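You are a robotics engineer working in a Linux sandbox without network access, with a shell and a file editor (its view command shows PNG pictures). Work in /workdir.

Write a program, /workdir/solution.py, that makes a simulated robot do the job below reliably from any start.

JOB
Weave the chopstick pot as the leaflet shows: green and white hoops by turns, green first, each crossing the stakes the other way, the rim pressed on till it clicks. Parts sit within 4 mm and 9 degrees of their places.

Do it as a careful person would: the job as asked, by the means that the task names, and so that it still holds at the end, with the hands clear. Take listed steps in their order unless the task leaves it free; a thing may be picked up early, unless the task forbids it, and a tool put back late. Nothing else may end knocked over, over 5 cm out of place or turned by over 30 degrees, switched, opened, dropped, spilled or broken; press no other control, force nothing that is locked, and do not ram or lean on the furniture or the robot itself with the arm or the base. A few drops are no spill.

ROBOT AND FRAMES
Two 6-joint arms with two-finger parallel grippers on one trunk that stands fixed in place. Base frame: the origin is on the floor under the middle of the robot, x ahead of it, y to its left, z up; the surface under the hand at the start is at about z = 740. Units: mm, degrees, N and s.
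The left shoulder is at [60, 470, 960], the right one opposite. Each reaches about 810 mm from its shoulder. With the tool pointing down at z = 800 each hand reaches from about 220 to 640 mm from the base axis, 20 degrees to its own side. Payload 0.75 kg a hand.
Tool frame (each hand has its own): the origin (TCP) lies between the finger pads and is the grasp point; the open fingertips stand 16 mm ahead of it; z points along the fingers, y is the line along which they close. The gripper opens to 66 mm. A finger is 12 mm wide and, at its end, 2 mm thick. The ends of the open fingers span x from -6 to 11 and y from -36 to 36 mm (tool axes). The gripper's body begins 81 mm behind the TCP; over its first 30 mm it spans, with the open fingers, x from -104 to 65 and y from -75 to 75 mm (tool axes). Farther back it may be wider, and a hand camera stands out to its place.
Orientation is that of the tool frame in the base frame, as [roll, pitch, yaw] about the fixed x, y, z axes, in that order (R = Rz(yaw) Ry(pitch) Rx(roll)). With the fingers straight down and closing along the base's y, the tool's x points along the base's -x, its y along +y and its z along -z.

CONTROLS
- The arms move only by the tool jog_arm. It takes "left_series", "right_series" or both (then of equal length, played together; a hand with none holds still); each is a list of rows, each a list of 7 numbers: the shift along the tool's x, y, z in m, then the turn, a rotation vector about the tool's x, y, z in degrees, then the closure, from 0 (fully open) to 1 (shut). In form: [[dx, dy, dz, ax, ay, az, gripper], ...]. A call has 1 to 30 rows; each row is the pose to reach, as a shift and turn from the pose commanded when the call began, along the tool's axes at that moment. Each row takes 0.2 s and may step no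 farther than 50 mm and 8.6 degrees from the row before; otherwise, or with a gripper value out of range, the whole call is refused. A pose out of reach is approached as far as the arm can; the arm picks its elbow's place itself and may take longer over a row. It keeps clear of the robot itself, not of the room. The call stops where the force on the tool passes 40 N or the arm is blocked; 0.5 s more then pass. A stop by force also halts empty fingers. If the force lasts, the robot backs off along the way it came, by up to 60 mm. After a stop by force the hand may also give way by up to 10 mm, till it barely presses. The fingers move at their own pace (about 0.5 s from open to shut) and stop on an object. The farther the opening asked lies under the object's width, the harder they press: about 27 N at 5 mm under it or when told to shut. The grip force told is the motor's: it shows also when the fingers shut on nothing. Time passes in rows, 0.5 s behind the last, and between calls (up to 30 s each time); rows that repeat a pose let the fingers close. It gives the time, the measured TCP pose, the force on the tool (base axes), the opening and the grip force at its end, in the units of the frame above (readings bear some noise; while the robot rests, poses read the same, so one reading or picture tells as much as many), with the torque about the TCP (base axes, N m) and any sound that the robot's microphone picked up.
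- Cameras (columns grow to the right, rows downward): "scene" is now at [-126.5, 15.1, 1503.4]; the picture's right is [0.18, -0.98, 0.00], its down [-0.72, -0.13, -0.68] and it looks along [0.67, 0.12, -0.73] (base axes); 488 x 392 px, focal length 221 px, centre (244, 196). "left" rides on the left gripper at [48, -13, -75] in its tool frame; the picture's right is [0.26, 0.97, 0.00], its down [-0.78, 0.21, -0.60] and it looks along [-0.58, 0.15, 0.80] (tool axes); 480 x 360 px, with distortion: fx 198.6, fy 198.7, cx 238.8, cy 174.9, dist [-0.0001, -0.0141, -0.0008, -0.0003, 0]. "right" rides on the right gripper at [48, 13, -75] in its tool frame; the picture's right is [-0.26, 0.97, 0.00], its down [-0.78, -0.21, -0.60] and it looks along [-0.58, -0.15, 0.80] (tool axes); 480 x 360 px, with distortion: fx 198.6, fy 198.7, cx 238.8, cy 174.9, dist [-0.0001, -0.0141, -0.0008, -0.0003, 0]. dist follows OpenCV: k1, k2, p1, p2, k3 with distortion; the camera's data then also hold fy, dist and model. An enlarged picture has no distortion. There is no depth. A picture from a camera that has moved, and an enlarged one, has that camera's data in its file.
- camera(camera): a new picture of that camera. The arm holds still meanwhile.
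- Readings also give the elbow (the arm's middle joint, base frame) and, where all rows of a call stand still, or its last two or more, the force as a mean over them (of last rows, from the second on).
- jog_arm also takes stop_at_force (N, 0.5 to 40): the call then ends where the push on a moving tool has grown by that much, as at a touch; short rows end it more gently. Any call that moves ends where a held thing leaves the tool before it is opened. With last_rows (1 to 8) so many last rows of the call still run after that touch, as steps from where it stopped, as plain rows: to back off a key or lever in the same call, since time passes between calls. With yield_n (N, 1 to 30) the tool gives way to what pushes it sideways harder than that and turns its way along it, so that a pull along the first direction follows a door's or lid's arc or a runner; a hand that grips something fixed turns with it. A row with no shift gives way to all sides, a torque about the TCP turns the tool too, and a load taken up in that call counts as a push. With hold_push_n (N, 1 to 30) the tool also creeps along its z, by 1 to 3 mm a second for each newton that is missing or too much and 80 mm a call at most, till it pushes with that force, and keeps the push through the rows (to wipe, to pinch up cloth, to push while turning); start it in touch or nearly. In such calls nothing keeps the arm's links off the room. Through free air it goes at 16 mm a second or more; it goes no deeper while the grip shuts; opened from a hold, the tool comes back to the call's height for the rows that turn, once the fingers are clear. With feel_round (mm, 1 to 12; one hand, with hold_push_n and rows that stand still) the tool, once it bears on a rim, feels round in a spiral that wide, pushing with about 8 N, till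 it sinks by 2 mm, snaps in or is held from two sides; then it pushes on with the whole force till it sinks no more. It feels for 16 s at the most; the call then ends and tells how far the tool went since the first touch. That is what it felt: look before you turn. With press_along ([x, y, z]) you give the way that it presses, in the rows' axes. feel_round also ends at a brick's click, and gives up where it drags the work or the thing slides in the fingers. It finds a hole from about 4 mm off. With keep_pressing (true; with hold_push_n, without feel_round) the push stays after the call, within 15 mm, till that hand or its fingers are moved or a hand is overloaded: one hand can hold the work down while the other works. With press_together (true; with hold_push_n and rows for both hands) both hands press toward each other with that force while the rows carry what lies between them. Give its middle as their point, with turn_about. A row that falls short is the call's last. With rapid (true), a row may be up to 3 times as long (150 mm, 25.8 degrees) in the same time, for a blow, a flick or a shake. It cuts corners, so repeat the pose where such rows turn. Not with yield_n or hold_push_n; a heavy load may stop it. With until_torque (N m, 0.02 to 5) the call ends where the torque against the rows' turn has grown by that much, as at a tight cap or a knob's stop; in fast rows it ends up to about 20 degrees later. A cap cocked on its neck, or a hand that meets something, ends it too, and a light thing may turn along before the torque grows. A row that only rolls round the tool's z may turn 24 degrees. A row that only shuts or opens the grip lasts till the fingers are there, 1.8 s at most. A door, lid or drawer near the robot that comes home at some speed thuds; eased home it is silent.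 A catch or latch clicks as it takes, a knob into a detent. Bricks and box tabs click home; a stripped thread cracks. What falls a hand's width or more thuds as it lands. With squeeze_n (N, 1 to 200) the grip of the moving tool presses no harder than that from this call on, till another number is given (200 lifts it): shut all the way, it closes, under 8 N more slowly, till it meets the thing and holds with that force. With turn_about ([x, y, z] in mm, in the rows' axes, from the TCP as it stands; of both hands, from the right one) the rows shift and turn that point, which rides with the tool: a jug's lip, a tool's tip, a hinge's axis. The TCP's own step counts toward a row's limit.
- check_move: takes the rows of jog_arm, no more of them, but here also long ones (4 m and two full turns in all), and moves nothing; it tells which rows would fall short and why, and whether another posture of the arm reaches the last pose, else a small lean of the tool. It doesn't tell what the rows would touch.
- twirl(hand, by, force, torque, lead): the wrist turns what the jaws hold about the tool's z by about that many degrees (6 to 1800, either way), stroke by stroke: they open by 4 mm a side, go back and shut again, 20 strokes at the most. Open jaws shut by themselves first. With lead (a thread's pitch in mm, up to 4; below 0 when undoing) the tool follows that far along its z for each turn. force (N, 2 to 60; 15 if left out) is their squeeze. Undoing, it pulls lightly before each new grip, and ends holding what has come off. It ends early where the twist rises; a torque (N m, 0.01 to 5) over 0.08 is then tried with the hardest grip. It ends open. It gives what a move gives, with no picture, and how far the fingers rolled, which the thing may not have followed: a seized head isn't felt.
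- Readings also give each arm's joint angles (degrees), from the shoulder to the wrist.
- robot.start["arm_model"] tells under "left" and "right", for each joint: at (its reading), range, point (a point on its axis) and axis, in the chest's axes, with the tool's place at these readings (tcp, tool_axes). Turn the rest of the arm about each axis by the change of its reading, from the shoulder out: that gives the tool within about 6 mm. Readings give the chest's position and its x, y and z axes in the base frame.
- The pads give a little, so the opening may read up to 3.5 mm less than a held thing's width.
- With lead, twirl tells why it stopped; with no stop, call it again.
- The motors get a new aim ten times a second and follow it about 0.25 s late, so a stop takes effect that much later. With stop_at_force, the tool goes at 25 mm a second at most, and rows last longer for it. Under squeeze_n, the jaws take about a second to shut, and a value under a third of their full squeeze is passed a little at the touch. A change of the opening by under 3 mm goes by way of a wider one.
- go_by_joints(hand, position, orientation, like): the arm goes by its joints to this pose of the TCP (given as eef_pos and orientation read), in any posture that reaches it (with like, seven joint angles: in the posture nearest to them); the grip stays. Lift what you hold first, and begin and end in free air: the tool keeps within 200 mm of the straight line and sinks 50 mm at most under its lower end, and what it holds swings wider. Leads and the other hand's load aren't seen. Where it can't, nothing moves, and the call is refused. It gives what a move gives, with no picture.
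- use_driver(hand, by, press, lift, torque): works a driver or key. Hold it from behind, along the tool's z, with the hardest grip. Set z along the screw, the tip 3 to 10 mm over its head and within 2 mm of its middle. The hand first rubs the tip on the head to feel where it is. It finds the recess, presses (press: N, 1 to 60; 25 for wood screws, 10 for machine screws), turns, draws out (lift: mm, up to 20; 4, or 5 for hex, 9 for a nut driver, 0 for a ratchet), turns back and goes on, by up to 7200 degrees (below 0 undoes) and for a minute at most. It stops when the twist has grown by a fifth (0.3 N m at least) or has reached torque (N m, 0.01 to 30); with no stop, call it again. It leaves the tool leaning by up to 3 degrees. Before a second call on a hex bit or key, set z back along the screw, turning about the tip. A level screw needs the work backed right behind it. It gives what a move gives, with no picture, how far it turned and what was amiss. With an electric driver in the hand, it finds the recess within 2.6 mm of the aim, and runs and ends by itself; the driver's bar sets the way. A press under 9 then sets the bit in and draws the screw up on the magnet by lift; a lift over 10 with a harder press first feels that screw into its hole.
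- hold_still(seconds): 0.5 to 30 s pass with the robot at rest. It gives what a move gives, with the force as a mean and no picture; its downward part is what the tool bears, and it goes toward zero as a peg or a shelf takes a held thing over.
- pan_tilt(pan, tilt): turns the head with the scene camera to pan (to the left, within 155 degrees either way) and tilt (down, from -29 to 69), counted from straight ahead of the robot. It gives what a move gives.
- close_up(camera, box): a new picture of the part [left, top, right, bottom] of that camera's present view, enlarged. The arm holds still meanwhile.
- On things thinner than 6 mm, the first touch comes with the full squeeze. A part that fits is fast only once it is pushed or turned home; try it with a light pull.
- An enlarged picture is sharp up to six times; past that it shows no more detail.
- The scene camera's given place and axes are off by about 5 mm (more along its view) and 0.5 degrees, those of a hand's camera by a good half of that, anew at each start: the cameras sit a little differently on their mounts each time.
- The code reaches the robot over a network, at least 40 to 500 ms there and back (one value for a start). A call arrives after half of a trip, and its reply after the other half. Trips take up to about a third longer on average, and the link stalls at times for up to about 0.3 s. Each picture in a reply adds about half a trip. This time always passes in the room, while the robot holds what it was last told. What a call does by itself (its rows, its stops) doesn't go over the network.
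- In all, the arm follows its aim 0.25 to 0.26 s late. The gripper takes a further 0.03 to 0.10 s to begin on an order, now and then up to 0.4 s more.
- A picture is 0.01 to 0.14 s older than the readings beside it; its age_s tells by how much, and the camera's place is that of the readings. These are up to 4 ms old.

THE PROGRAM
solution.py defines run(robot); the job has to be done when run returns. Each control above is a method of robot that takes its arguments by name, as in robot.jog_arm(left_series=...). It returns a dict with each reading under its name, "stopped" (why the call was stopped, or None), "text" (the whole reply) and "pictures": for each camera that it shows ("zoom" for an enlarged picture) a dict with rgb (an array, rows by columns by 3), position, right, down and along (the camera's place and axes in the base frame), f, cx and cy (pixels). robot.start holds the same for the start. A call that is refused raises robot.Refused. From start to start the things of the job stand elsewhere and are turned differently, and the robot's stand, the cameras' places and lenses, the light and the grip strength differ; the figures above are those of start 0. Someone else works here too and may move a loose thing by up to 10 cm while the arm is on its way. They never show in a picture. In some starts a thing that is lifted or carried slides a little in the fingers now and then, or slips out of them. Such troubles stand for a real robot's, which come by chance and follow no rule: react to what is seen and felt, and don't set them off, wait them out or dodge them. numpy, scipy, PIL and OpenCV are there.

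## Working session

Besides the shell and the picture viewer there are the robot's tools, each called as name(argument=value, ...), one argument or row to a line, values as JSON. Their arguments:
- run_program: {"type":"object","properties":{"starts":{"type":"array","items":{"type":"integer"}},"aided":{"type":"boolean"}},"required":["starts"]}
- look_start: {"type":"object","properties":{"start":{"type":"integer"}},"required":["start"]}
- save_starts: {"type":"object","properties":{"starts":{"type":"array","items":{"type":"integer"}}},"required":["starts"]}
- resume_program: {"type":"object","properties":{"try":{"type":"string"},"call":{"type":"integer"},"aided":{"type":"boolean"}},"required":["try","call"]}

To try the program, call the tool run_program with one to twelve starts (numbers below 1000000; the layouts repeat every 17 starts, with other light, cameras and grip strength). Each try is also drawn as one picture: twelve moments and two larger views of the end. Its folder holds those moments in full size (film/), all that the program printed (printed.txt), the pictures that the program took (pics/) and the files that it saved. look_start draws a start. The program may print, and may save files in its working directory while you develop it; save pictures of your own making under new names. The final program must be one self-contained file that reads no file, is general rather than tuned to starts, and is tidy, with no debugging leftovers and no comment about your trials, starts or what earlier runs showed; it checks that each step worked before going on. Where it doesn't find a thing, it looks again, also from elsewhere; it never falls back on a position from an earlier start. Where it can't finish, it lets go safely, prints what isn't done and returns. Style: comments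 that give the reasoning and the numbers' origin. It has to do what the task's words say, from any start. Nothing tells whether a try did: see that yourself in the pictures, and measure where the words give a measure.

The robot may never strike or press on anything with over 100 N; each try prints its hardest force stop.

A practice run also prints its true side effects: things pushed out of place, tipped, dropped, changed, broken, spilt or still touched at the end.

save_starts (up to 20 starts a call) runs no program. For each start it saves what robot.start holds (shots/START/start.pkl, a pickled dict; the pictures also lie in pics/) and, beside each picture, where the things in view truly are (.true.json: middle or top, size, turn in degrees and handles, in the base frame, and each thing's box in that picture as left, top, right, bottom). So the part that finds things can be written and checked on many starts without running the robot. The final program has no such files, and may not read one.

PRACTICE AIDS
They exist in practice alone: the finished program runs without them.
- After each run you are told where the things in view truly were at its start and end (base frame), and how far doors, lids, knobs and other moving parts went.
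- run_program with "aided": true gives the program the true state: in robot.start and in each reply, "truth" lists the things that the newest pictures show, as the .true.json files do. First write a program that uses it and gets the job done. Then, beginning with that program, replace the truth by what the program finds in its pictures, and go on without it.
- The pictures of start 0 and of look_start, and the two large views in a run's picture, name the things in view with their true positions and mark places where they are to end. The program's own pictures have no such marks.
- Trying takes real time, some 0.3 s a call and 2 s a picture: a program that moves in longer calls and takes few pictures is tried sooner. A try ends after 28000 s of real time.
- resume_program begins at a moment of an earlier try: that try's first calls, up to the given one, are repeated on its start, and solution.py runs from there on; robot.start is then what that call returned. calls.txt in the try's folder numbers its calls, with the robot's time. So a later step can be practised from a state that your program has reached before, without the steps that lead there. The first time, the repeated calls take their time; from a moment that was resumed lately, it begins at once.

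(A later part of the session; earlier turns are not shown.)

```bash
cd /workdir && sed -n 420,800p /tmp/x.py
```

```text
        self.lag = np.array([[-.15, -.2, 0, -.15, -.2, -.3], [.15, 2., .85, .15, .1, .3]])
        # The six joints' errors, and x, y and yaw of the thing in view; the task tells of 2 to 6 degrees.
        self.errors, self.doubt = np.zeros(9), np.diag([1.5, 1.5, 1.5, 3, 3, 3, 0, 0, 0]) ** 2
        self.keep_errors()
        # What the fingers hold, its pose in the tool's frame, and the opening that lets it go.
        self.held = self.hold = self.release = None

    # ---- kinematics

    def forward(self, q):
        upper = rot([0, 0, q[0]]) @ rot([0, q[1], 0])
        fore = upper @ rot([0, q[2], 0])
        tool = fore @ rot([0, 0, q[3]]) @ rot([0, q[4], 0]) @ rot([0, 0, q[5]])
        return pose(self.shoulder + UPPER * upper[:, 2] + FORE * fore[:, 2] + HAND * tool[:, 2], tool)

    def wrist(self, T):
        return T[:3, 3] - HAND * T[:3, 2] - self.shoulder

    def backward(self, T):
        """Joints for a pose; one out of reach gives the stretched arm."""
        w = self.wrist(T)
        d = np.clip(norm(w), 50, UPPER + FORE - .01)
        shoulder = np.degrees(np.arctan2(norm(w[:2]), w[2])
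                              - np.arccos((UPPER ** 2 + d * d - FORE ** 2) / (2 * UPPER * d)))
        elbow = np.degrees(np.arccos((d * d - UPPER ** 2 - FORE ** 2) / (2 * UPPER * FORE)))
        rest = (rot([0, 0, heading(w)]) @ rot([0, shoulder + elbow, 0])).T @ T[:3, :3]
        return np.r_[heading(w), shoulder, elbow, Rotation.from_matrix(rest).as_euler('ZYZ', degrees=True)]

    def joints(self, T):
        return self.backward(T) - self.errors[:6]

    @property
    def tool(self):
        return self.forward(self.q + self.errors[:6])

    @property
    def cruise(self):
        """Height of the TCP on its way: the fingertips and what they hold clear the stakes by 20 mm."""
        return 1062 if isinstance(self.held, Stake) else 955

    def reaches(self, T, spare=10):
        """Whether a pose is within reach, with a bend left in the elbow and room in the joints.

        The shoulder's range ends at 81 degrees (its reading counts 11 less), and the aims lead by up to 3.
        """
        q, w = self.joints(T), self.wrist(T)
        return (norm(w[:2]) > 150 and norm(w) < UPPER + FORE - spare
                and q[1] < 78 and abs(q[3]) < 80 and 12 < q[4] < 120 and abs(q[5]) < 160)

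    def within(self, T):
        """The pose, drawn toward the shoulder as far as it takes to be in reach."""
        w = self.wrist(T)
        over = norm(w[:2]) - np.sqrt((UPPER + FORE - 10) ** 2 - w[2] ** 2)
        return pose(max(over, 0) * way(heading(-w))) @ T

    def distance(self, T):
        return norm(T[:2, 3] - self.shoulder[:2])

    def bearing(self, T):
        """Direction from a place toward the shoulder: the tool's yaw with no spin."""
        return heading(self.shoulder[:2] - T[:2, 3])

    # ---- seeing

    def camera(self, q, errors):
        return self.forward(q + errors[:6]) @ self.mount

    def vantage(self, T, distance, turn=0, lean=5):
        """The steepest pose from which the camera sees a place in front of the fingers."""
        sight = self.mount[:3, 3] + distance * unit(np.array([-.22, 0, 1]))
        turned = [down(self.bearing(T), a) @ rot([0, 0, turn]) for a in range(lean, -50, -5)]
        poses = [pose(T[:3, 3] - R @ sight, R) for R in turned]
        poses = [raised(X, max(0, self.cruise - X[2, 3])) for X in poses]
        return next((X for X in poses if self.reaches(X, 15)), self.within(poses[len(poses) // 2]))

    def look(self, points, fingers=False):
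        """The closest enlargement that shows these points; the fingers are left out of it."""
        f, centre = self.lens
        c = app(inv(self.camera(self.q, self.errors)), np.reshape(points, (-1, 3)))
        size = np.array([480, 360])
        uv = np.clip(centre + f * c[:, :2] / np.maximum(c[:, 2:], 1), 0, size)
        half = size * np.clip((np.ptp(uv, axis=0) / size).max(), 1 / 6, .99) / 2
        middle = np.clip((uv.min(0) + uv.max(0)) / 2, half, size - half)
        reply = self.robot.close_up(camera=self.name, box=np.r_[middle - half, middle + half].tolist())
        view = View(reply['pictures']['zoom'])
        # A hand that bears on something may have crept on since the last reading.
        view.q = self.backward(view.pose @ inv(self.told_mount))
        self.skew, self.q = self.skew + (view.q - self.q) * self.settled, view.q
        view.pose, view.tool = self.camera(self.q, self.errors), self.tool
        return view if fingers else view.behind(app(view.tool, (part + [0, self.opening / 2, 0]) * [1, side, 1])
                                                for side in (-1, 1) for part in FINGER)

    def find_mount(self):
        """The camera sits some millimetres off its told place; the fingers show by how much."""
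        one = FINGER_EDGES + [0, self.opening / 2, 0, 0, 0, 0]
        marks = np.vstack([one, one * [1, -1, 1, -1, 1, -1]])
        view = self.look(app(self.tool, marks[:, :3] * [1.5, 1.2, 1]), fingers=True)
        model = [(view, lambda T, view: marks, np.array([0, 1., 0, 0]))]
        rough = scan(model, [view.tool @ pose([0, 0, z]) for z in range(-8, 9, 2)], nudges((9, .8), (9, .8)), .6)
        seen = fit(model, rough, (4, 4, 4, .05, .05, .1))
        if seen.share > .7:
            self.mount = inv(seen.pose) @ view.tool @ self.mount
        return seen.share > .7

    def calibrate(self, view, seen, height, again=False):
        """Refines the errors (Kalman filter) from a level thing of known height.

        The errors change a little with posture, so each new thing starts from the base ones;
        again tells that it is the thing last seen, and hasn't moved. Returns its new pose.
        """
        relative = inv(view.pose) @ seen.pose
        if not again:
            self.errors = self.base[0].copy()
            T = self.camera(view.q, self.errors) @ relative
            self.errors[6:] = *T[:2, 3], heading(T[:3, 0])
            self.doubt = self.base[1] + np.diag([.2] * 6 + [300, 300, 100]) ** 2

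        def gaps(x):
            return six(inv(level(x[6:], height, x[8])) @ self.camera(view.q, x) @ relative)

        # What constant errors leave unexplained between near postures: .5 mm and .25 degrees.
        x, noise = self.errors, seen.doubt + np.diag([.5, .5, .5, .25, .25, .25]) ** 2
        for _ in range(2):
            gap, slopes = slope_of(gaps, x)
            gain = self.doubt @ slopes.T @ np.linalg.inv(slopes @ self.doubt @ slopes.T + noise)
            x = self.errors - gain @ (gap + slopes @ (self.errors - x))
        self.errors, self.doubt = x, self.doubt - gain @ slopes @ self.doubt
        return self.camera(view.q, x) @ relative

    def keep_errors(self):
        self.base = self.errors, np.pad(self.doubt[:6, :6], (0, 3))

    # ---- moving

    def read(self, reply):
        R = Rotation.from_euler('xyz', reply[self.name + '_orientation'], degrees=True).as_matrix()
        self.q, self.settled = self.backward(pose(reply[self.name + '_eef_pos'], R)) + self.skew, False
        self.force = np.array(reply[self.name + '_contact_force'])
        self.opening = reply[self.name + '_gripper_width']
        self.heard += reply.get('heard') or ''
        self.reply = reply

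    def rise(self):
        """Goes up by the one control that takes a pose outright; from then on the aim is known."""
        self.aim = self.within(raised(self.forward(self.q), max(5, 1025 - self.tool[2, 3])))
        angles = Rotation.from_matrix(self.aim[:3, :3]).as_euler('xyz', degrees=True)
        self.read(self.robot.go_by_joints(hand=self.name, position=self.aim[:3, 3].tolist(), orientation=angles.tolist(),
                                          like=list(self.reply[self.name + '_joint angles'])))

    def recover(self):
        """Gets clear of the table, and sure of the aim again, which a stop leaves in doubt."""
        self.move(self.tool, *self.lane(self.tool, max(1020, self.cruise)), step=15, free=False)
        self.rise()

    def send(self, aims):
        """Plays joint aims as rows of jog_arm. Returns whether it ran to the end."""
        poses, last = [], self.backward(self.aim)
        for q in aims:
            step = six(inv(self.forward(last)) @ self.forward(q))
            count = int(max(norm(step[:3]) / 46, norm(step[3:]) / 8)) + 1
            poses += [self.forward(last + (q - last) * (i + 1) / count) for i in range(count)]
            last = q
        for i in range(0, len(poses), 30):
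            rows = [[*(six(inv(self.aim) @ T) * ([.001] * 3 + [1] * 3)).tolist(), self.closure]
                    for T in poses[i:i + 30]]
            self.read(self.robot.jog_arm(**{self.name + '_series': rows}))
            self.aim = poses[i:i + 30][-1]
            if self.reply['stopped'] or 'out of reach' in self.reply['text']:
                self.aim = self.forward(self.q)
                if self.held and 'left the tool' in self.reply['text']:
                    raise Slip(f'the {self.held.name} has slipped from the fingers')
                return False
        return True

    def follow(self, path, free=True):
        """Goes through joint readings, leading each joint by its lag.

        In free air it learns the lag, and a stop is a trouble.
        """
        path = np.array([self.q, *path])
        sense = np.sign(np.diff(path, axis=0)) * (np.ptp(path, axis=0) > .03)
        lead = sense * (self.lag[1] - self.lag[0]) / 2 - self.lag.mean(0)
        done = self.send([path[0] + lead[0], *(path[1:] + lead), path[-1] + lead[-1]])
        if free:
            if not done:
                raise Trouble(f'the {self.name} arm was stopped: {self.reply["stopped"]}')
            miss = np.clip(self.q - path[-1], -1, 1)
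            self.lag += miss * np.where(sense[-1] > 0, [[.4], [.2]], [[.2], [.4]]) * abs(sense[-1])

    def between(self, A, B, step):
        """Joint readings along the straight way from A to B, easing in and out."""
        first, last = self.joints(A), self.joints(B)
        count = int(1.3 * max(norm(B[:3, 3] - A[:3, 3]) / step, norm(last - first) / 7)) + 1
        path = []
        for t in np.arange(1, count + 1) / count:
            t = .5 * t + .25 - .25 * np.cos(np.pi * t)
            z = unit(A[:3, 2] * (1 - t) + B[:3, 2] * t)
            x = unit(np.cross([0, 1, 0], z))
            wrist = self.shoulder + self.wrist(A) * (1 - t) + self.wrist(B) * t
            q = self.joints(pose(wrist + HAND * z, np.c_[x, np.cross(z, x), z]))
            path.append(np.r_[q[:5], first[5] * (1 - t) + last[5] * t])
        return path

    def move(self, *poses, step=35, free=True):
        poses = [self.tool, *poses]
        self.follow([q for A, B in zip(poses, poses[1:]) for q in self.between(A, B, step)], free)

    def lane(self, T, height):
        """The way from a pose up to a height."""
        rise = height - T[2, 3]
        return [self.within(raised(T, rise * t)) for t in (.4, 1) if rise > 5]

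    def travel(self, T):
        """Up, across and down, so that nothing on the table is in the way."""
        self.move(*self.lane(self.tool, self.cruise), *self.lane(T, self.cruise)[::-1], T)

    def park(self):
        self.travel(pose([330, 470 * self.side, max(1020, self.cruise)], down(180)))

    def swing(self, point, depth):
        """Where a point (base frame) gets as the shoulder alone lowers it by depth, and the joints' change."""
        arm = point - self.shoulder
        reach = norm(arm[:2])
        return point + depth * np.r_[arm[:2] * arm[2] / reach ** 2, -1], SHOULDER * np.degrees(depth / reach)

    def miss(self, T, point):
        """Where a point (tool frame) would land if it sank now, and its height; both from where pose T has it."""
        now, goal = app(self.tool, point), app(T, point)
        return (self.swing(now, now[2] - goal[2])[0] - goal)[:2], now[2] - goal[2]

    def trim(self, T, point=TIP, near=1.2, height=0, tries=5):
        """Brings a point (tool frame) to where pose T has it, or to where it can sink there from that height.

        On small steps the joints stick and then jump by 3 mm. A dying wobble leaves each in the middle
        of its play instead, with a scatter of .6 mm; the shoulder comes from above, as it will go on.
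        Returns whether it got within near.
        """
        target = self.joints(T) - self.swing(app(T, point), height)[1]
        for _ in range(tries):
            sag, play = self.lag.mean(0), (self.lag[1] - self.lag[0]) / 2
            wobble = np.array([(play + size) * sense for size, sense in zip(
                (.5, .4, .3, .2, .1, 0, 0, 0), (-1, 1, -1, 1, -1, 1, 0, 0))])
            wobble[:, 1] = play[1] * np.array([-1, -1, -1, 1, 1, 1, 1, 1]) - [.9, .9, .9, .9, .45, 0, 0, 0]
            if not self.send(target - sag + wobble):
                raise Trouble(f'the {self.name} arm was stopped: {self.reply["stopped"]}')
            self.lag, self.settled = self.lag + .5 * np.clip(self.q - target, -1, 1), True
            aside, above = self.miss(T, point)
            if norm(aside) < near and abs(above - height) < 2:
                return True
        return False

    def sink(self, point, depth):
        """Lowers a point (tool frame) by the shoulder alone, which strays least from its way."""
        change = self.swing(app(self.tool, point), depth)[1]
        aim = self.backward(self.aim)
        aim[1] = self.q[1] - self.lag[0, 1]
        self.send([aim + change * t for t in [*np.linspace(0, 1, int(depth / 3.5) + 2)[1:], 1]])

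    def load(self, force, q):
        """How far the joints' aims must lead for the fingertips to press down with a force.

        Shoulder and elbow give by 1 degree for 5.6 N m. A lower aim for the tool would push sideways too.
        """
        lever = slope_of(lambda q: app(self.forward(q), TIP), q)[1][2] * 180 / np.pi / 1000
        return -force * lever / 5.6 * [0, 1, 1, 0, 0, 0]

    def press(self, force):
        self.follow([self.q + self.load(force, self.q) * t for t in (.3, .6, 1, 1.001, 1.002)], free=False)

    def touch(self, T, force):
        """Sets the fingertips down from 10 mm above a pose, and presses with a force."""
        self.move(raised(T, 10), step=12)
        self.trim(raised(T, 10), near=1.5)
        self.move(raised(T, -2), step=4, free=False)
        self.press(force)

    def set_jaws(self, opening):
        """The opening that the jaws take during the next move."""
        self.closure = float(np.clip(1 - opening / 66, 0, 1))

    def grip(self, opening):
        self.set_jaws(opening)
        self.send([self.q - self.lag.mean(0)] * 4)


# ---------------------------------------------------------------- the parts
# Sizes were measured in close pictures of the parts. A pose is that of the middle of the top.

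def rays(*radii):
    return np.stack([circle(r, 0, 20)[:, :2] for r in radii], 1)


def grip_at(hold, depth, turn, lean, roll=0):
    """The tool's pose with its fingertips depth below a hold, closing along the hold's y.

    It leans about its closing axis, and rolls so that the fingers point toward the hold's y.
    """
    return hold @ pose([0, 0, -depth], rot([roll, 0, 0]) @ down(turn, lean)) @ pose(-TIP)


class Stake:
    """Thin along x, blunt at its lower end, and pointed over its top 8 mm."""
    # Empty jaws read 0; on a stake they read 1 mm or more.
    name, length, least_opening = 'stake', 151, .5
    end = np.array([0., 0, -length])
    shape = Shape([box(1.25, 5.5, -length), box(1.25, 5.5, -8), box(.4, 2, 0)], spacing=1)
    # Bamboo is yellower than the foot, the table and the hoops, whatever the shade.
    tone = np.array([-1, 2.2, -1, -1.5])
    # (grip, opening): by its faces, or else by its edges, which lets the hand lean along the rack.
    # Deeper or wider, the fingers would push the stakes next to it.
    grips = ([(grip_at(spin(90), 20, turn, lean), 10) for turn in (0, 180) for lean in (0, -9, 9, -18, 18)]
             + [(grip_at(np.eye(4), 20, turn, lean), 18) for turn in (0, 180) for lean in (-16, -20, -24)])

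    def __init__(self, slot):
        self.slot = slot

    @classmethod
    def part(cls, low, high):
        def marks_of(T, view):
            marks = cls.shape.outline(T, view)
            return marks[(marks[:, 2] >= low) & (marks[:, 2] <= high)]
        return marks_of

    @classmethod
    def measure_top(cls, view, T):
        model = [(view, cls.part(-40, 0), cls.tone)]
        starts = [scan(model, [raised(T, dz)], nudges((7, .7), (7, .7)), .6) for dz in (0, -3, 3)]
        return best_of(fit(model, T, (3, 3, 1.5, 1, 1.5, 3), (6, 4, 3, 2, 2)) for T in starts)

    def measure_held(self, arm, others):
        """The pads fix it in all but its swing about the closing axis, so only that is sought far."""
        views = [arm.look(app(arm.tool @ arm.hold, points)).behind(others)
                 for points in ([*box(20, 20, -self.length), [0, 0, -35]], self.end + [0, 0, 8])]
        T = views[0].tool @ arm.hold
        model = [(view, self.part(-self.length, -25), self.tone) for view in views]
        swing = abs(arm.hold[1, :2]) > .7
        T = scan(model, [T], nudges(None, None, None, *[(8, .25) if free else (1.5, .15) for free in swing]), .4)
        seen = fit(model, T, (*np.where(swing, .7, 1.2), .5, *np.where(swing, 3, .7), 1), (6, 4, 3, 2, 2))
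        return seen._replace(pose=inv(views[0].tool) @ seen.pose)

    def pieces(self):
        return [self.shape.corners]


class Thing:
    """Something on the table.

    top: the height of its top. period: the turn after which it looks the same. tone and rise:
    how, and by how much, it stands out from the red-brown table. For spokes, slack and
    headings, see View.search.
    """
    slack, headings, turns, least_share, least_shown = 3, (0,), (0,), .6, .3

    def __init__(self):
        # Its pose, and the errors with which each arm last saw it.
        self.pose, self.errors = None, {}

    @property
    def hue(self):
        return self.tone

    def model(self, view, T=None):
        """What to fit; given a rough pose, without what is hidden there."""
        return [(view, self.shape.outline, self.tone)]

    def measure(self, view, T):
        """Its sighting, from a pose that is right to within 7 mm across and 8 % in range."""
        starts = [pose((T[:3, 3] - view.place) * far) @ T @ spin(turn)
                  for far in (0, -.04, .04, -.08, .08) for turn in (0, -4, 4)]
        rough = scan(self.model(view), starts, nudges((7, 1.4), (7, 1.4)), 1)
        # The search for edges begins 2.5 mm to each side.
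        first = max(6, round(2.5 * view.f / norm(T[:3, 3] - view.place)))
        reaches = first, first, 6, 5, 4, 3, 2, 2, 1.5
        # With little of it in view, the scan may stray from a pose that was nearly right.
        return best_of([fit(self.model(view, rough), rough, (10, 10, 10, 4, 4, 5), reaches),
                        fit(self.model(view, T), T, (5, 5, 5, 1.5, 1.5, 3), (2 * first, 1.5 * first, *reaches))])

    def guesses(self, view, near, half):
        return [scan(self.model(view), [T @ spin(turn) for turn in self.turns], nudges((6, 2), (6, 2)), 1.5)
                for _, T in view.search(self, near[:3, 3], half)[:5]]
```

```bash
cd /workdir && sed -n 800,1170p /tmp/x.py
```

```text
    def find(self, view, near, half):
        """Sightings of such things within half of a place, the nearest first."""
        found = [self.measure(view, T) for T in self.guesses(view, near, half)]
        found = [seen for seen in found if self.sure(seen) and seen.shown > self.least_shown]
        return sorted(found, key=lambda seen: apart(seen.pose, near))

    def sure(self, seen):
        """True outlines are found to two thirds or more, those of look-alikes to a half at most."""
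        return seen.share > self.least_share and abs(seen.pose[2, 3] - self.top) < 25 and tilt(seen.pose) < 12

    def level(self, T):
        """The nearest pose in which it lies on the table."""
        return level(T[:2, 3], self.top, heading(T[:3, 0]))

    def solid(self):
        """Points on it for the hand to keep clear of."""
        return app(self.pose, circle(self.radius, 0, 24))

    def room(self, points):
        """Distance from its edge, as seen from above."""
        return norm(points - self.pose[:2, 3]) - self.radius

    def around(self, margin):
        return app(self.pose, circle(self.radius + margin, 0, 12))


class Ring(Thing):
    """A hoop or the rim. The fingertips go bite deep down its wall; a hold's y points inward.

    side: whether it best hangs on the camera's side of the fingers (-1) or on the other (1).
    """
    rolls = (0,)

    def risk(self, lean, roll):
        """A rolled hand may squeeze it out."""
        return abs(lean) / 2 + roll ** 2 / 10

    def grips(self, holds, lean):
        """(risk, tool on the ring, ring in the tool once the jaws have shut)."""
        # The fingertips' lower corner stays 2 mm off the table.
        depth = min(self.bite, self.height - 2 - abs(lean) / 10)
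        return [(self.risk(lean, roll), grip_at(hold, depth - roll / 26, turn, lean, roll),
                 inv(grip_at(hold, depth, turn, lean)))
                for hold in holds for turn in (0, 180) for roll in self.rolls if np.hypot(lean, roll) < 42]

    @property
    def opening(self):
        return self.wall + 15

    def pieces(self):
        corners = self.shape.corners.reshape(self.shape.rings, -1, 3)
        return [corners[:, [i - 1, i]].reshape(-1, 3) for i in range(corners.shape[1])]

    def measure_held(self, arm, others):
        view = arm.look(app(arm.tool @ arm.hold, np.vstack([circle(52, z, 12) for z in (5, -20)])))
        # It may have swung about the fingertips, mostly about the closing axis.
        tips = view.tool @ pose(TIP)
        starts = [bump(tips, [0, 0, 0, *turns]) @ pose(-TIP) @ arm.hold
                  for turns in itertools.product((0, -4, 4), (0, -5, 5, -10, 10, -15, 15), (0, -4, 4))]
        T = scan(self.model(view), starts, nudges((3, 1), (3, 1), (4, 2)), .7)
        # A thin wall's two edges are easily taken for one another, so nearby tilts are tried too.
        seen = best_of(fit(self.model(view), bump(tips, [0, 0, 0, x, y, 0]) @ inv(tips) @ T, (4, 4, 4, 6, 6, 6),
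                           (8, 6, 4, 3, 2, 2, 1.5)) for x, y in ((0, 0), (4, 0), (-4, 0), (0, 4), (0, -4)))
        # One that has been left on the table is seen as well, but below the fingertips.
        between = (inv(seen.pose) @ tips)[2, 3] < 0
        return seen._replace(pose=inv(view.tool) @ seen.pose, share=seen.share * between)


class Hoop(Ring):
    """Its x points at a flat that runs outside a stake."""
    radius, period, wall, height, pitch = 43, 90, 1.4, 14.3, 15
    # Its thin wall shows best right under the camera, and the stakes are seen through it.
    side, hover = -1, 7
    # Its wall is too thin to show in the jaws' reading.
    bite, least_opening = 7, -np.inf
    top = TABLE + height
    shape = Shape([hoop_ring(.69, -height), hoop_ring(.69, 0), hoop_ring(-.69, 0), hoop_ring(-.69, -height)], True)
    spokes, slack, turns = rays(39, 57, 21), 6, range(0, 90, 5)
    # The slants lie between stakes; the flats don't, and serve only to move it on the table.
    holds = [spin(90 * k) @ level((35.6, 13.8 * s), 0, 90 + 48 * s) for k in range(4) for s in (-1, 1)]
    other_holds = [spin(90 * k) @ level((41.5, 0), 0, 90) for k in range(4)]
    # A rolled hand reaches farther; the pads then tip the thin wall up square to them.
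    rolls = (0, 10, 18, 26, 34)


class Green(Hoop):
    name, tone, rise = 'green hoop', np.array([-1, .6, 0, 0]), .5


class White(Hoop):
    name, tone, rise = 'white hoop', np.array([-.6, 0, 1, -.5]), .55
    # The tone is blind to shadows; from afar, plain blue shows its thin wall better.
    hue = np.array([0, 0, 1., 0])


class Rim(Ring):
    """It has a funnelled groove underneath, which takes the stakes at any turn."""
    name, tone, rise = 'rim', np.array([0, 1., -1, 0]), 1
    radius, period, wall, height = 44.25, 1, 12.5, 14
    # It hides the tips, so it is held away from the camera and poised higher than a hoop.
    side, hover = 1, 16
    bite, least_opening = 12, 8
    # To drag it: (how far ahead of its middle, opening) that set both fingertips on its wall.
    touches = [(27, 50)]
    top = TABLE + height
    shape = Shape([circle(r, z) for r, z in ((44.25, -14), (44.25, -2), (42.25, 0),
                                              (33.75, 0), (31.75, -2), (31.75, -14))], True, 9)
    spokes = rays(38, 58, 19)
    holds, other_holds = [spin(22.5 * k) @ level((38, 0), 0, 90) for k in range(16)], []

    def risk(self, lean, roll):
        """Leaning by over 15 degrees, the fingers get little more than its bevel."""
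        return super().risk(lean, roll) + 6 * max(0, abs(lean) - 15)


class Holder(Thing):
    """A block with eight slots for stakes, some of them filled."""

    def __init__(self, filled=()):
        super().__init__()
        self.filled = set(filled)

    def seat(self, k):
        """The pose of a stake in slot k."""
        return self.slots[k] @ pose([0, 0, Stake.length - self.depth])

    def outline(self, T, view):
        return np.vstack([self.edge] + [moved(self.slots[k], self.mouth) for k in range(8) if k not in self.filled])

    def cover(self):
        """Solids that stand on it and hide a part of it."""
        return [np.vstack([app(self.slots[k], box(1.25, 5.5, 0)), app(self.seat(k), box(1.25 + self.sway, 5.5, 0))])
                for k in self.filled]

    def model(self, view, T=None):
        return [(view if T is None else view.behind(app(T, c) for c in self.cover()), self.outline, self.tone)]

    def solid(self):
        columns = [app(self.seat(k), box(1.25 + self.sway, 5.5, z))
                   for k in self.filled for z in np.linspace(self.depth - Stake.length, 0, 12)]
        return app(self.pose, np.vstack([self.edge[:, :3]] + columns))


class Rack(Holder):
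    """Its slots are wide, so the tops of its stakes sway by 3 mm along the row."""
    name, tone, rise = 'rack', np.array([0, 1, -.5, 0]), .17
    # The leaflet's edge is as bright and straight, but not as yellow.
    hue = np.array([0, 1, -.85, 0])
    top, period, depth, sway = TABLE + 30, 180, 24, 3.5
    slots = [pose([28 * k - 98, 0, 0]) for k in range(8)]
    # As many marks on an end as on a side: only the ends tell where it is along its length.
    corners = box(115, 22.1, 0)
    edge = np.vstack([line(a, b, 50) for a, b in zip(np.roll(corners, 1, 0), corners)])
    mouth = loop(box(1.85, 6.4, 0)[::-1], 3)
    spokes = np.array([[[x, 12 * s], [x, 38 * s]] for x in range(-105, 106, 30) for s in (-1, 1)]
                      + [[[108 * s, y], [132 * s, y]] for s in (-1, 1) for y in (-12, -4, 4, 12)])
    slack, headings, least_share = 4, range(0, 180, 5), .78

    def find(self, view, near, half):
        """It also fits one or two slots off, but less well."""
        found = super().find(view, near, half)
        return found and [best_of(found)]

    def room(self, points):
        return off_line(points, *app(self.pose, [[-100, 0, 0], [100, 0, 0]])[:, :2]) - 25

    def around(self, margin):
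        return app(self.pose, box(115 + margin, 22 + margin, 0))


class Pot(Holder):
    """The foot, and what has been built on it."""
    name, tone, rise = 'foot', np.array([.5, .5, 0, 0]), .45
    top, radius, period, depth, sway = TABLE + 26, 50, 45, 22, .5
    tips = Stake.length - depth
    slots = [spin(45 * k) @ pose([38, 0, 0]) for k in range(8)]
    # The bevel round its top, and each slot's mouth and throat.
    edge = np.vstack([loop(circle(50, -2, 96), 9), loop(circle(48, 0, 96), 9)])
    mouth = np.vstack([loop(box(2.37, 6.75, 0)[::-1], 2), loop(box(1.37, 5.75, -1.2)[::-1], 2)])
    spokes, turns, least_shown = np.vstack([rays(44, 66), rays(20, 66)]), range(0, 45, 3), .15
    # To drag it: (how far ahead of its middle, opening) that set both fingertips inside the slots.
    touches = [(10, 30), (25, 30)]

    def __init__(self):
        super().__init__()
        self.rings = []

    @property
    def least_share(self):
        """Single stakes lean by half a millimetre, and their shadows blur the foot's edge."""
        return .4 if self.filled else .6

    def place(self, n):
        """Where ring n ends; each hoop is turned by one stake against the one below."""
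        return level((0, 0), Hoop.pitch * (n + 1), 45 * n)

    @property
    def last_place(self):
        return self.place(len(self.rings) - 1)

    def cover(self):
        rings = [app(self.place(n), ring.shape.corners) for n, ring in enumerate(self.rings)]
        return super().cover() + ([np.vstack(rings)] if rings else [])

    def stakes(self, T, view):
        """Their outlines above the hoops; along the shafts every third mark will do."""
        parts = [Stake.part(Hoop.pitch * len(self.rings) + 3 - self.tips, 0)(T @ self.seat(k), view) for k in self.filled]
        return np.vstack([moved(self.seat(k), marks[(marks[:, 2] > -9) | (np.arange(len(marks)) % 3 == 0)])
                          for k, marks in zip(self.filled, parts)])

    def top_ring(self, T, view):
        return moved(self.last_place, self.rings[-1].shape.outline(T @ self.last_place, view))

    def upper(self, view, least):
        """The model of the stakes till the rim hides them, and of the top ring if there are at least so many."""
        model = [(view, self.stakes, Stake.tone)] if len(self.rings) < 9 else []
        return model + ([(view, self.top_ring, self.rings[-1].tone)] if len(self.rings) >= least else [])

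    def model(self, view, T=None):
        """Once all stakes stand, it is they that matter. A hoop has play on them, so it counts only when they are short."""
        return super().model(view, T) + (self.upper(view, 8) if len(self.filled) == 8 else [])

    def guesses(self, view, near, half):
        """Stakes and hoops hide the foot from the quick search, so then every place is tried."""
        if not self.filled:
            return super().guesses(view, near, half)
        model = self.upper(view, 1) + ([] if self.rings else super().model(view))
        T = scan(model, near @ nudges((half + 13, 27), (half + 13, 27)), nudges((12, 3), (12, 3)), 2)
        return [scan(model, [T @ spin(turn) for turn in range(-18, 19, 3)], nudges((6, 2), (6, 2)), 1.5)]

    def measure_past_rim(self, view, T):
        """A held rim leaves two or three tips and an arc of the foot in view. They tell x and y, and no more."""
        model = super().model(view, T) + self.upper(view, 9)
        rough = scan(model, [T], nudges((1.5, .75), (1.5, .75)), .7)
        seen = fit(model, rough, (3, 3, .05, .02, .02, .03), (5, 4, 3, 2))
        return seen

    def measure_hoop(self, view):
        """Sighting of the last hoop, sought only within the play that it has in its place."""
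        model = self.rings[-1].model(view.behind(app(self.pose, stake) for stake in super().cover()))
        starts = [self.pose @ self.last_place @ spin(turn) for turn in (0, -2, 2)]
        seen = fit(model, scan(model, starts, nudges((2.4, .6), (2.4, .6), (2, 1)), .7), (1, 1, 1, 1, 1, 2), (6, 4, 3, 2, 2))
        return seen

    def around(self, margin):
        heights = (0, self.tips) if len(self.filled) == 8 else (0,)
        return app(self.pose, np.vstack([circle(self.radius + margin - z / 12, z, 12) for z in heights]))


# ---------------------------------------------------------------- the job

# The leaflet's order, after the stakes.
WEAVE = [Green, White] * 4 + [Rim]
# Middles of the pictures that cover the table within the arms' reach, each 230 mm to all sides.
SPOTS = {'left': [(480, 150), (280, 230), (430, 500), (260, 560), (600, 480), (600, 180), (430, 0),
                  (200, 200), (330, 60), (430, 340), (200, 400), (430, 620)],
         'right': [(430, -200), (260, -180), (600, -170), (430, -400), (260, -20), (260, -350), (600, -350)]}
# A wall stands to the left of the table, at this y or farther, and 120 mm or more beyond any part.
WALL = 600
# With a stake hanging straight, the left arm works well up to this far from its shoulder.
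NEAR_ENOUGH = 525


def cheapest(options, what):
    """The rest of the option (cost, ...) that costs least."""
    best = min(options, key=lambda option: option[0], default=(np.inf,))
    if best[0] == np.inf:
        raise Lost(f'no way to {what}')
    return best[1:]


class Job:
    """What is known of the table and the pot, and the steps that lead on from there.

    The left arm builds the pot. The right one brings it what lies out of its reach.
    """

    def __init__(self, robot):
        self.arms = self.left, self.right = Arm(robot, 'left'), Arm(robot, 'right')
        self.busy = self.left
        self.pot, self.rack, self.rings = Pot(), Rack(range(8)), []
        self.ready = self.surveyed = self.shaken = self.ferrying = self.done = False
        # The thing that has gone missing, the hand's pose that this step is after, and those that failed.
        self.sought, self.attempt, self.failed = None, None, []
        # Places that are surely on the table, and the one that the foot is to be dragged to.
        self.places = self.goal = None
        # How far a stake lands from where it was poised; learnt from every miss.
        self.drift = None
        # Where round the pot the last hoop was let go, till it is seen in its place; the hoops that never were.
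        self.loose, self.unseen = None, []

    @property
    def things(self):
        return [thing for thing in (self.pot, self.rack, *self.rings) if thing.pose is not None]

    @property
    def progress(self):
        return len(self.pot.filled) + len(self.pot.rings)

    def step(self):
        holding, self.attempt = [arm for arm in self.arms if arm.held], None
        if self.shaken:
            self.busy.recover()
            self.shaken = False
        elif not self.ready:
            self.get_ready()
        elif self.sought:
            self.seek(self.sought)
        elif not self.surveyed:
            self.survey()
        elif holding:
            arm, = holding
            if isinstance(arm.held, Stake):
                self.plant()
            elif not self.ferrying:
                self.weave()
            else:
                self.lay_down(arm)
        elif self.loose is not None:
            self.settle()
        elif not self.pot.filled and self.left.distance(self.pot.pose) > NEAR_ENOUGH:
            self.fetch_foot()
        elif len(self.pot.filled) < 8:
            self.take_stake()
        elif len(self.pot.rings) < len(WEAVE):
            self.take_next_ring()
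        else:
            self.press_rim()

    def heed(self, trouble):
        """Sets the next steps on putting a trouble right."""
        self.shaken = True
        if isinstance(trouble, Lost):
            self.sought, self.surveyed = trouble.thing, self.surveyed and trouble.thing is not None
        if isinstance(trouble, Slip):
            arm = self.busy
            thing, T, arm.held = arm.held, arm.tool @ arm.hold, None
            if isinstance(thing, Stake):
                if apart(T, self.rack.pose @ self.rack.seat(thing.slot)) < 15:
                    self.rack.filled.add(thing.slot)
            elif apart(T, self.pot.pose) < 10 and not self.ferrying:
                self.count_on(thing)
            else:
                thing.pose, self.sought = thing.level(T), thing
                self.rings.append(thing)
        if self.attempt is not None:
            self.failed.append(self.attempt)
        # A ring that is still in the fingers is laid down, and gripped anew.
        self.ferrying = True

    # ---- looking

    def use(self, arm, thing=None):
        """Clears the table for one arm, which takes up the errors with which it last saw a thing."""
        if self.busy is not arm:
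            self.busy.park()
        self.busy = arm
        arm.errors = (thing.errors if thing else {}).get(arm.name, arm.base[0])

    def look(self, arm, points):
        view = arm.look(points)
        return view.behind(app(view.tool @ arm.hold, piece) for piece in arm.held.pieces()) if arm.held else view

    def place(self, arm, thing, view, seen, again=False):
        """Takes a sighting as a thing's pose, in the one of its like turns that is nearest to the old."""
        if thing.pose is not None:
            turn = heading((inv(seen.pose) @ thing.pose)[:3, 0])
            seen = seen._replace(pose=seen.pose @ spin(turn - wrap(turn, thing.period)))
        thing.pose = arm.calibrate(view, seen, thing.top, again)
        thing.errors[arm.name] = arm.errors
```

```bash
cd /workdir && sed -n 1170,1520p /tmp/x.py
```

```text
        thing.errors[arm.name] = arm.errors

    def see(self, arm, thing, again=False):
        """Measures a thing from where the hand is."""
        view = self.look(arm, thing.around(10))
        seen = thing.measure(view, thing.pose)
        if not thing.sure(seen):
            view = self.look(arm, thing.around(55))
            seen = next(iter(thing.find(view, thing.pose, 40)), None)
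            if seen is None:
                raise Lost(f'the {thing.name} is not where it was', thing)
        self.place(arm, thing, view, seen, again)
        view.pose = arm.camera(view.q, arm.errors)
        return view

    def confirm(self, measure, least):
        """Whether a part is seen in its place on the pot, from where the hand is or else from two other sides."""
        arm, pot = self.left, self.pot
        for turn in (None, 0, 50):
            if turn is not None:
                arm.set_jaws(66)
                arm.travel(arm.vantage(raised(pot.pose, 70), 240, turn, lean=-20))
            if measure(self.see(arm, pot)).share > least:
                return True
        return False

    def see_held(self, arm):
        """Measures how the thing sits in the fingers. Returns whether it was seen there."""
        seen = arm.held.measure_held(arm, [app(self.pot.pose, solid) for solid in self.pot.cover()])
        if seen.share > .55:
            arm.hold = seen.pose
        return seen.share > .55

    def overlook(self, arm, xy):
        spot = level(xy, TABLE + 15)
        self.use(arm)
        arm.travel(arm.vantage(level((xy[0], min(xy[1], WALL - 140)), TABLE + 15), 420))
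        view = self.look(arm, app(spot, circle(230, 0, 12)))
        return view, spot

    def get_ready(self):
        for arm in self.arms:
            arm.rise()
        self.study(self.right, White())
        rights = self.hoops_between(self.right)
        self.study(self.left, Pot())
        self.match_waists(self.hoops_between(self.left), rights)
        self.ready, self.sought = True, None

    def study(self, arm, thing):
        """Finds the arm's errors by seeing one thing with the hand turned three ways."""
        mounted = False
        for xy in SPOTS[arm.name]:
            view, spot = self.overlook(arm, xy)
            if not mounted:
                mounted = arm.find_mount()
                view.pose = arm.camera(view.q, arm.errors)
            rims = Rim().find(view, spot, 230)
            found = [seen for seen in thing.find(view, spot, 230) if all(apart(seen.pose, rim.pose) > 50 for rim in rims)]
            if found and mounted:
                break
        else:
            raise Trouble(f'found no {thing.name}')
        thing.pose = thing.level(min(found, key=lambda seen: abs(arm.distance(seen.pose) - 430)).pose)
        for count, (turn, distance) in enumerate(((0, 300), (80, 260), (-80, 260), (0, 240))):
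            # Aslant, because seen along its axis a ring looks the same whichever way it is tilted.
            arm.travel(arm.vantage(thing.pose, distance, turn, lean=-15))
            self.see(arm, thing, again=count > 0)
        arm.keep_errors()

    def hoops_between(self, arm):
        """Where an arm sees the white hoops that lie midway between the two."""
        view, spot = self.overlook(arm, (360, -40))
        return [arm.calibrate(view, seen, Hoop.top)[:2, 3] for seen in White().find(view, spot, 230)]

    def match_waists(self, lefts, rights):
        """Level things don't show an error at the waist, so the arms may place the same hoop 45 mm apart.

        The two errors (2 degrees or so) are set by least squares from the sightings (good to 8 mm).
        """
        known, told = np.eye(2) / 2 ** 2, np.zeros(2)
        for a, b in itertools.product(lefts, rights):
            if norm(a - b) < 55:
                slopes = np.stack([np.radians([[0, -1], [1, 0]]) @ (a - arm.shoulder[:2]) * arm.side for arm in self.arms], 1)
                known, told = known + slopes.T @ slopes / 8 ** 2, told + slopes.T @ (b - a) / 8 ** 2
        for arm, turn in zip(self.arms, np.linalg.solve(known, told)):
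            arm.base[0][0] += turn

    def missing(self, found):
        """The kinds of which fewer have been found than the pot still needs."""
        have = [type(thing) for thing in found + self.pot.rings + [arm.held for arm in self.arms]]
        return [kind for kind in (Pot, Rack, Rim, Green, White) if have.count(kind) < max(1, WEAVE.count(kind))]

    def seek(self, thing):
        """Looks round a thing's old place from three sides; someone may have moved it by 100 mm."""
        arm = self.left if isinstance(thing, Holder) else min(self.arms, key=lambda arm: arm.distance(thing.pose))
        self.use(arm)
        if not arm.held:
            arm.set_jaws(66)
        for turn, distance in ((0, 360), (50, 420), (-50, 420)):
            arm.travel(arm.vantage(level((thing.pose[0, 3], min(thing.pose[1, 3], WALL - 170)), thing.top), distance, turn))
            view = self.look(arm, thing.around(125))
            found = [seen for seen in thing.find(view, thing.pose, 125)
                     if all(other.room(seen.pose[:2, 3]) > 10 for other in self.things if other is not thing)]
            if found:
                self.place(arm, thing, view, found[0])
                thing.pose, self.sought = thing.level(thing.pose), None
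                return
        if thing is self.pot and len(thing.rings) == len(WEAVE):
            # It was sought by its rim, which may have come off.
            thing.rings.pop()
            self.surveyed = False
        if isinstance(thing, Holder) and thing.filled:
            raise Lost(f'found no {thing.name}', thing)
        thing.pose = None
        raise Lost(f'the {thing.name} is nowhere near its old place')

    def survey(self):
        """Looks the table over, till everything is found."""
        found = [holder for holder in (self.pot, self.rack) if holder.pose is not None]
        spots = [(arm, xy) for arm in self.arms for xy in SPOTS[arm.name]]
        while spots and self.missing(found):
            # The white hoops and the rim mostly lie to the right, the rest to the left.
            side = self.left if {Pot, Rack, Green} & set(self.missing(found)) else self.right
            arm, xy = spots.pop(next((i for i, (arm, _) in enumerate(spots) if arm is side), 0))
            view, spot = self.overlook(arm, xy)
            for kind in self.missing(found):
                if arm is self.right and issubclass(kind, Holder):
                    continue
                for seen in {Pot: self.pot, Rack: self.rack}.get(kind, kind()).find(view, spot, 230):
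                    # The rim comes first, as its edges can pass for a white hoop's.
                    if kind in self.missing(found) and all(other.room(seen.pose[:2, 3]) > 10 for other in found):
                        thing = {Pot: self.pot, Rack: self.rack}.get(kind, kind())
                        self.place(arm, thing, view, seen)
                        thing.pose = thing.level(thing.pose)
                        found.append(thing)
        self.rings = [thing for thing in found if isinstance(thing, Ring)]
        if self.missing(found):
            raise Lost(f'found no {self.missing(found)[0].name}')
        if self.places is None:
            self.chart()
            # Seen from afar, the rack may have been placed some slots off.
            self.sought = self.rack
        self.surveyed = True

    def chart(self):
        """Whatever lies between the parts is table, and so is what their inner halves cover (20 mm)."""
        hull = cv2.convexHull(np.float32([thing.pose[:2, 3] for thing in self.things]))
        grid = itertools.product(range(150, 800, 15), range(-500, 800, 15))
        self.places = np.array([xy for xy in grid if cv2.pointPolygonTest(hull, xy, True) > -20], float)

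    # ---- planning

    def solids(self, but=None):
        return np.vstack([thing.solid() for thing in self.things if thing is not but])

    def strain(self, arm, T, opening, solids, least=8, lift=35):
        """How awkward a pose is: leaning, turned, stretched, near to things or tried in vain. Infinite if it can't be had."""
        if not (arm.reaches(T) and arm.reaches(raised(T, lift))):
            return np.inf
        room, q = clearance(T, opening, solids), arm.joints(T)
        if room < least or app(T, BODY)[:, 1].max() > max(WALL, self.places[:, 1].max() + 120):
            return np.inf
        # Within 30 mm and 14 degrees (a quarter in the axes) counts as the same pose.
        tried = sum(apart(T, X) < 30 and abs(T - X)[:3, :3].max() < .25 for X in self.failed)
        stretch = max(0, 45 - q[2]) / 3 + 2 * max(0, q[1] - 65)
        return 180 - tilt(T) + abs(q[5]) / 15 + stretch + max(0, 3 * least - room) * 16 / least + 40 * tried

    def best_grip(self, arm, ring, T, holds, leans):
        """(cost, tool on the ring, ring in the tool) for a ring at pose T."""
        solids = self.solids(but=ring)
        return min(((self.strain(arm, T @ G, ring.opening, solids) + risk + 4 * (hold[1, 3] * arm.side * ring.side < 0), G, hold)
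                    for lean in leans for risk, G, hold in ring.grips(holds, lean)), key=lambda option: option[0])

    def weaving_grip(self, ring, T):
        """Leaning by over 15 degrees, the camera would lose sight of the foot."""
        return self.best_grip(self.left, ring, T, ring.holds, (0, -8, 8, -15, 15))

    def best_place(self, arm, ring, hold):
        """(cost, pose) of a free place for a ring so held, where the left arm gets at it well."""
        others, solids = [thing for thing in self.things if thing is not ring], self.solids(but=ring)
        room = np.min([thing.room(self.places) for thing in others], 0) - ring.radius
        # The hand needs 135 mm from the middle of the pot to come down beside its stakes.
        site = self.pot.pose[:2, 3] if self.pot.filled else self.goal
        off_pot = norm(self.places - site)
        room = np.minimum(room, off_line(self.places, self.pot.pose[:2, 3], site) - Pot.radius - ring.radius)
        far, own = (norm(self.places - some.shoulder[:2]) for some in (self.left, arm))
        # The right arm leaves 15 mm more, as it has not seen the things round the place itself.
        tight = np.maximum(0, 30 + 15 * (arm is self.right) - room) + np.maximum(0, 170 - off_pot) / 4
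        costs = np.maximum(0, abs(far - 430) - 110) / 2 + tight + own / 100
        costs[(room < 12) | (off_pot < 135) | (np.maximum(far, own) > 680) | (norm(self.places - ring.pose[:2, 3]) < 40)] = np.inf
        for i in np.argsort(costs)[:np.isfinite(costs).sum()]:
            T = level(self.places[i], ring.top)
            T = T @ spin(arm.bearing(T) - heading(hold[0, :2]))
            cost, T = min(((self.strain(arm, T @ spin(turn) @ inv(hold), ring.opening, solids), T @ spin(turn))
                           for turn in range(-120, 121, 20)), key=lambda option: option[0])
            if cost < np.inf:
                # If the left arm can't weave it from there, it must at least be able to bring it nearer.
                onward = self.weaving_grip(ring, T)[0]
                if onward == np.inf and arm is self.right:
                    onward = 60 + self.best_grip(self.left, ring, T, ring.holds + ring.other_holds, (-20, -30))[0]
                if onward < np.inf:
                    return costs[i] + cost + onward, T
        return np.inf, None

    def ferries(self, ring):
        """Ways to take a ring up and lay it down elsewhere; the more the hand leans, the farther it gets."""
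        for arm, lean in itertools.product(self.arms, (0, -12, -22, -30)):
            cost, G, hold = self.best_grip(arm, ring, ring.pose, ring.holds + ring.other_holds, [lean])
            if cost < np.inf:
                yield cost + self.best_place(arm, ring, hold)[0], self.take_ring, ring, arm, G, hold, True

    def approach(self, arm, thing, G, opening, height):
        """Looks at a thing from that high over the grip G. Returns whether the grip is still in reach.

        From afar, or by the other arm, a thing is placed a centimetre or two off; a plan may not survive that.
        """
        self.attempt = thing.pose @ G
        self.use(arm, thing)
        arm.set_jaws(opening)
        arm.travel(arm.within(raised(self.attempt, height)))
        self.see(arm, thing)
        return arm.reaches(thing.pose @ G, spare=4)

    # ---- dragging

    def drag_goals(self, thing):
        """(cost, goal, rings in the way) for drawing a thing straight toward the left arm, the best first.

        A goal that is still too far is only a first stage.
        """
        start, now = thing.pose[:2, 3], self.left.distance(thing.pose)
        holders = [holder for holder in (self.pot, self.rack) if holder is not thing]
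        rings = [ring for ring in self.rings if ring is not thing]
        options = []
        for goal, distance in zip(self.places, norm(self.places - self.left.shoulder[:2])):
            path = np.linspace(start, goal, 16)
            # Beside the pot's stakes the hand needs 15 mm more.
            room = np.array([holder.room(path) - thing.radius for holder in holders])
            ends = all(end > 25 + 15 * (holder is self.pot) for holder, end in zip(holders, room[:, -1]))
            if 415 < distance < max(505, now - 50) and ends and all(room.min(1) > np.minimum(12, room[:, 0] - 1)):
                rooms = [ring.room(path) - thing.radius for ring in rings]
                blockers = [ring for ring, room in zip(rings, rooms) if room.min() < min(10, room[0] - 1) or room[-1] < 30]
                tight = sum(max(0, 50 - room[-1]) for room in rooms if room[-1] >= 30)
                short = (distance > 505) * (400 + 3 * (distance - 505))
                options.append((150 * len(blockers) + norm(goal - start) + 2 * tight + short, goal, blockers))
        return sorted(options, key=lambda option: option[0])

    def plan_drag(self, thing, arm):
        """(cost, goal, the hand's pose on the thing, opening, rings in the way) for the best goal that the hand gets to."""
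        solids = np.vstack([holder.solid() for holder in (self.pot, self.rack) if holder is not thing])
        start = thing.pose[:2, 3]
        # Pressing ahead of the middle, so that it trails and doesn't slew.
        hands = [(grip_at(level(start, thing.top, arm.bearing(thing.pose) + turn) @ pose([ahead, 0, 0]), 0, 0, lean)
                  @ pose(TIP - HEEL), opening)
                 for ahead, opening in thing.touches for turn in range(-60, 61, 20) for lean in range(0, -46, -5)]
        hands = [hand for hand in hands if self.strain(arm, *hand, solids) < np.inf]
        for _, goal, blockers in self.drag_goals(thing):
            shifts = [pose([*(goal - start) * t, 0]) for t in (1, .75, .5, .25, 0)]
            costs = [(max(self.strain(arm, shift @ T, opening, solids) for shift in shifts), goal, T, opening, blockers)
                     for T, opening in hands if arm.reaches(shifts[0] @ T)]
            best = min(costs, key=lambda option: option[0], default=(np.inf,))
            if best[0] < np.inf:
                return best
        return np.inf, None, None, None, []

    def drag(self, thing, arm, goal, T, opening):
        """The fingertips press on a thing's top with 10 N and draw it along."""
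        G = inv(thing.pose) @ T
        if not self.approach(arm, thing, G, opening, 35):
            return
        arm.move(raised(thing.pose @ G, 18), step=12)
        self.see(arm, thing)
        arm.touch(thing.pose @ G, 10)
        start, shift = arm.tool, np.r_[goal - thing.pose[:2, 3], 0]
        path = [arm.joints(arm.within(pose(shift * t) @ start)) for t in np.linspace(0, 1, int(norm(shift) / 8) + 2)[1:]]
        arm.follow([q + arm.load(10, q) for q in path], free=False)
        old, thing.errors = thing.pose, {}
        thing.pose = thing.level(pose((arm.tool - start)[:3, 3]) @ old)
        arm.move(arm.within(raised(arm.tool, 35)), step=12, free=False)
        self.seek(thing)
        if apart(thing.pose, old) < norm(shift) / 3:
            raise Trouble(f'the {thing.name} has not come along')

    def fetch_foot(self):
        """The foot is too wide to grip, so it is dragged, once the hoops are out of its way."""
        self.goal, T, opening, blockers = cheapest([self.plan_drag(self.pot, self.left)], 'bring the foot within reach')
        if blockers:
            act, *details = cheapest(self.ferries(blockers[0]), f'move a {blockers[0].name}')
            return act(*details)
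        self.drag(self.pot, self.left, self.goal, T, opening)

    # ---- the stakes

    def best_slot(self, hold, opening):
        """(cost, slot, turn) for a stake so held. Far slots come first, so no stake stands in the way in."""
        arm, pot, solids = self.left, self.pot, self.solids()
        options = []
        for k, turn in itertools.product(set(range(8)) - pot.filled, (0, 180)):
            T = pot.pose @ pot.seat(k) @ spin(turn) @ inv(hold)
            # A stake between the camera and the slot hides it.
            camera, mouth = (T @ self.left.mount)[:2, 3], (pot.pose @ pot.slots[k])[:2, 3]
            hidden = sum(off_line((pot.pose @ pot.slots[j])[:2, 3], mouth, camera) < 9 for j in pot.filled)
            cost = self.strain(arm, T, opening, solids, least=1.5, lift=45) + 15 * hidden
            options.append((cost - arm.distance(pot.pose @ pot.slots[k]), k, turn))
        return min(options)

    def see_top(self, arm, T):
        view = arm.look(app(T, np.vstack([box(14, 14, 5), box(14, 14, -35)])))
        seen = Stake.measure_top(view, T)
        return seen

    def best_stake(self):
        """(slot in the rack, grip, opening). The nearest comes first, so no stake stands in the way out."""
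        arm, rack, solids = self.left, self.rack, self.solids(but=self.rack)
        if not rack.filled:
            raise Trouble('no stake is left in the rack')
        k = min(rack.filled, key=lambda k: arm.distance(rack.pose @ rack.seat(k)))
        return cheapest([(self.strain(arm, rack.pose @ rack.seat(k) @ G, opening, solids) + opening
                          + self.best_slot(inv(G), opening)[0], k, G, opening)
                         for G, opening in Stake.grips], 'grip a stake')

    def take_stake(self):
        arm, rack = self.left, self.rack
        k, G, opening = self.best_stake()
        self.attempt = rack.pose @ rack.seat(k) @ G
        self.use(arm, rack)
        arm.set_jaws(66)
        arm.travel(arm.within(raised(self.attempt, 45)))
        self.see(arm, rack)
        top = rack.pose @ rack.seat(k)
        seen = self.see_top(arm, top)
        # Against another stake it doesn't show, but the open jaws allow for its sway.
        if seen.share > .6:
            top[:3, 3] += np.clip(seen.pose - top, -5, 5)[:3, 3]
        T = top @ G
        arm.set_jaws(opening)
        arm.move(raised(T, 28), step=15)
        arm.trim(raised(T, 28))
        arm.move(T, step=10)
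        hold = inv(arm.tool) @ top
        arm.grip(0)
        if arm.opening < Stake.least_opening:
            arm.grip(opening)
            raise Lost('the fingers missed the stake', rack)
        # The pads centre it and square it.
        arm.held, arm.hold, arm.release = Stake(k), pose((hold - inv(G))[:3, 3] * [1, 0, 1]) @ inv(G), opening
        rack.filled.remove(k)
        arm.move(raised(T, 35), step=10, free=False)
        self.check_grip(arm)
```

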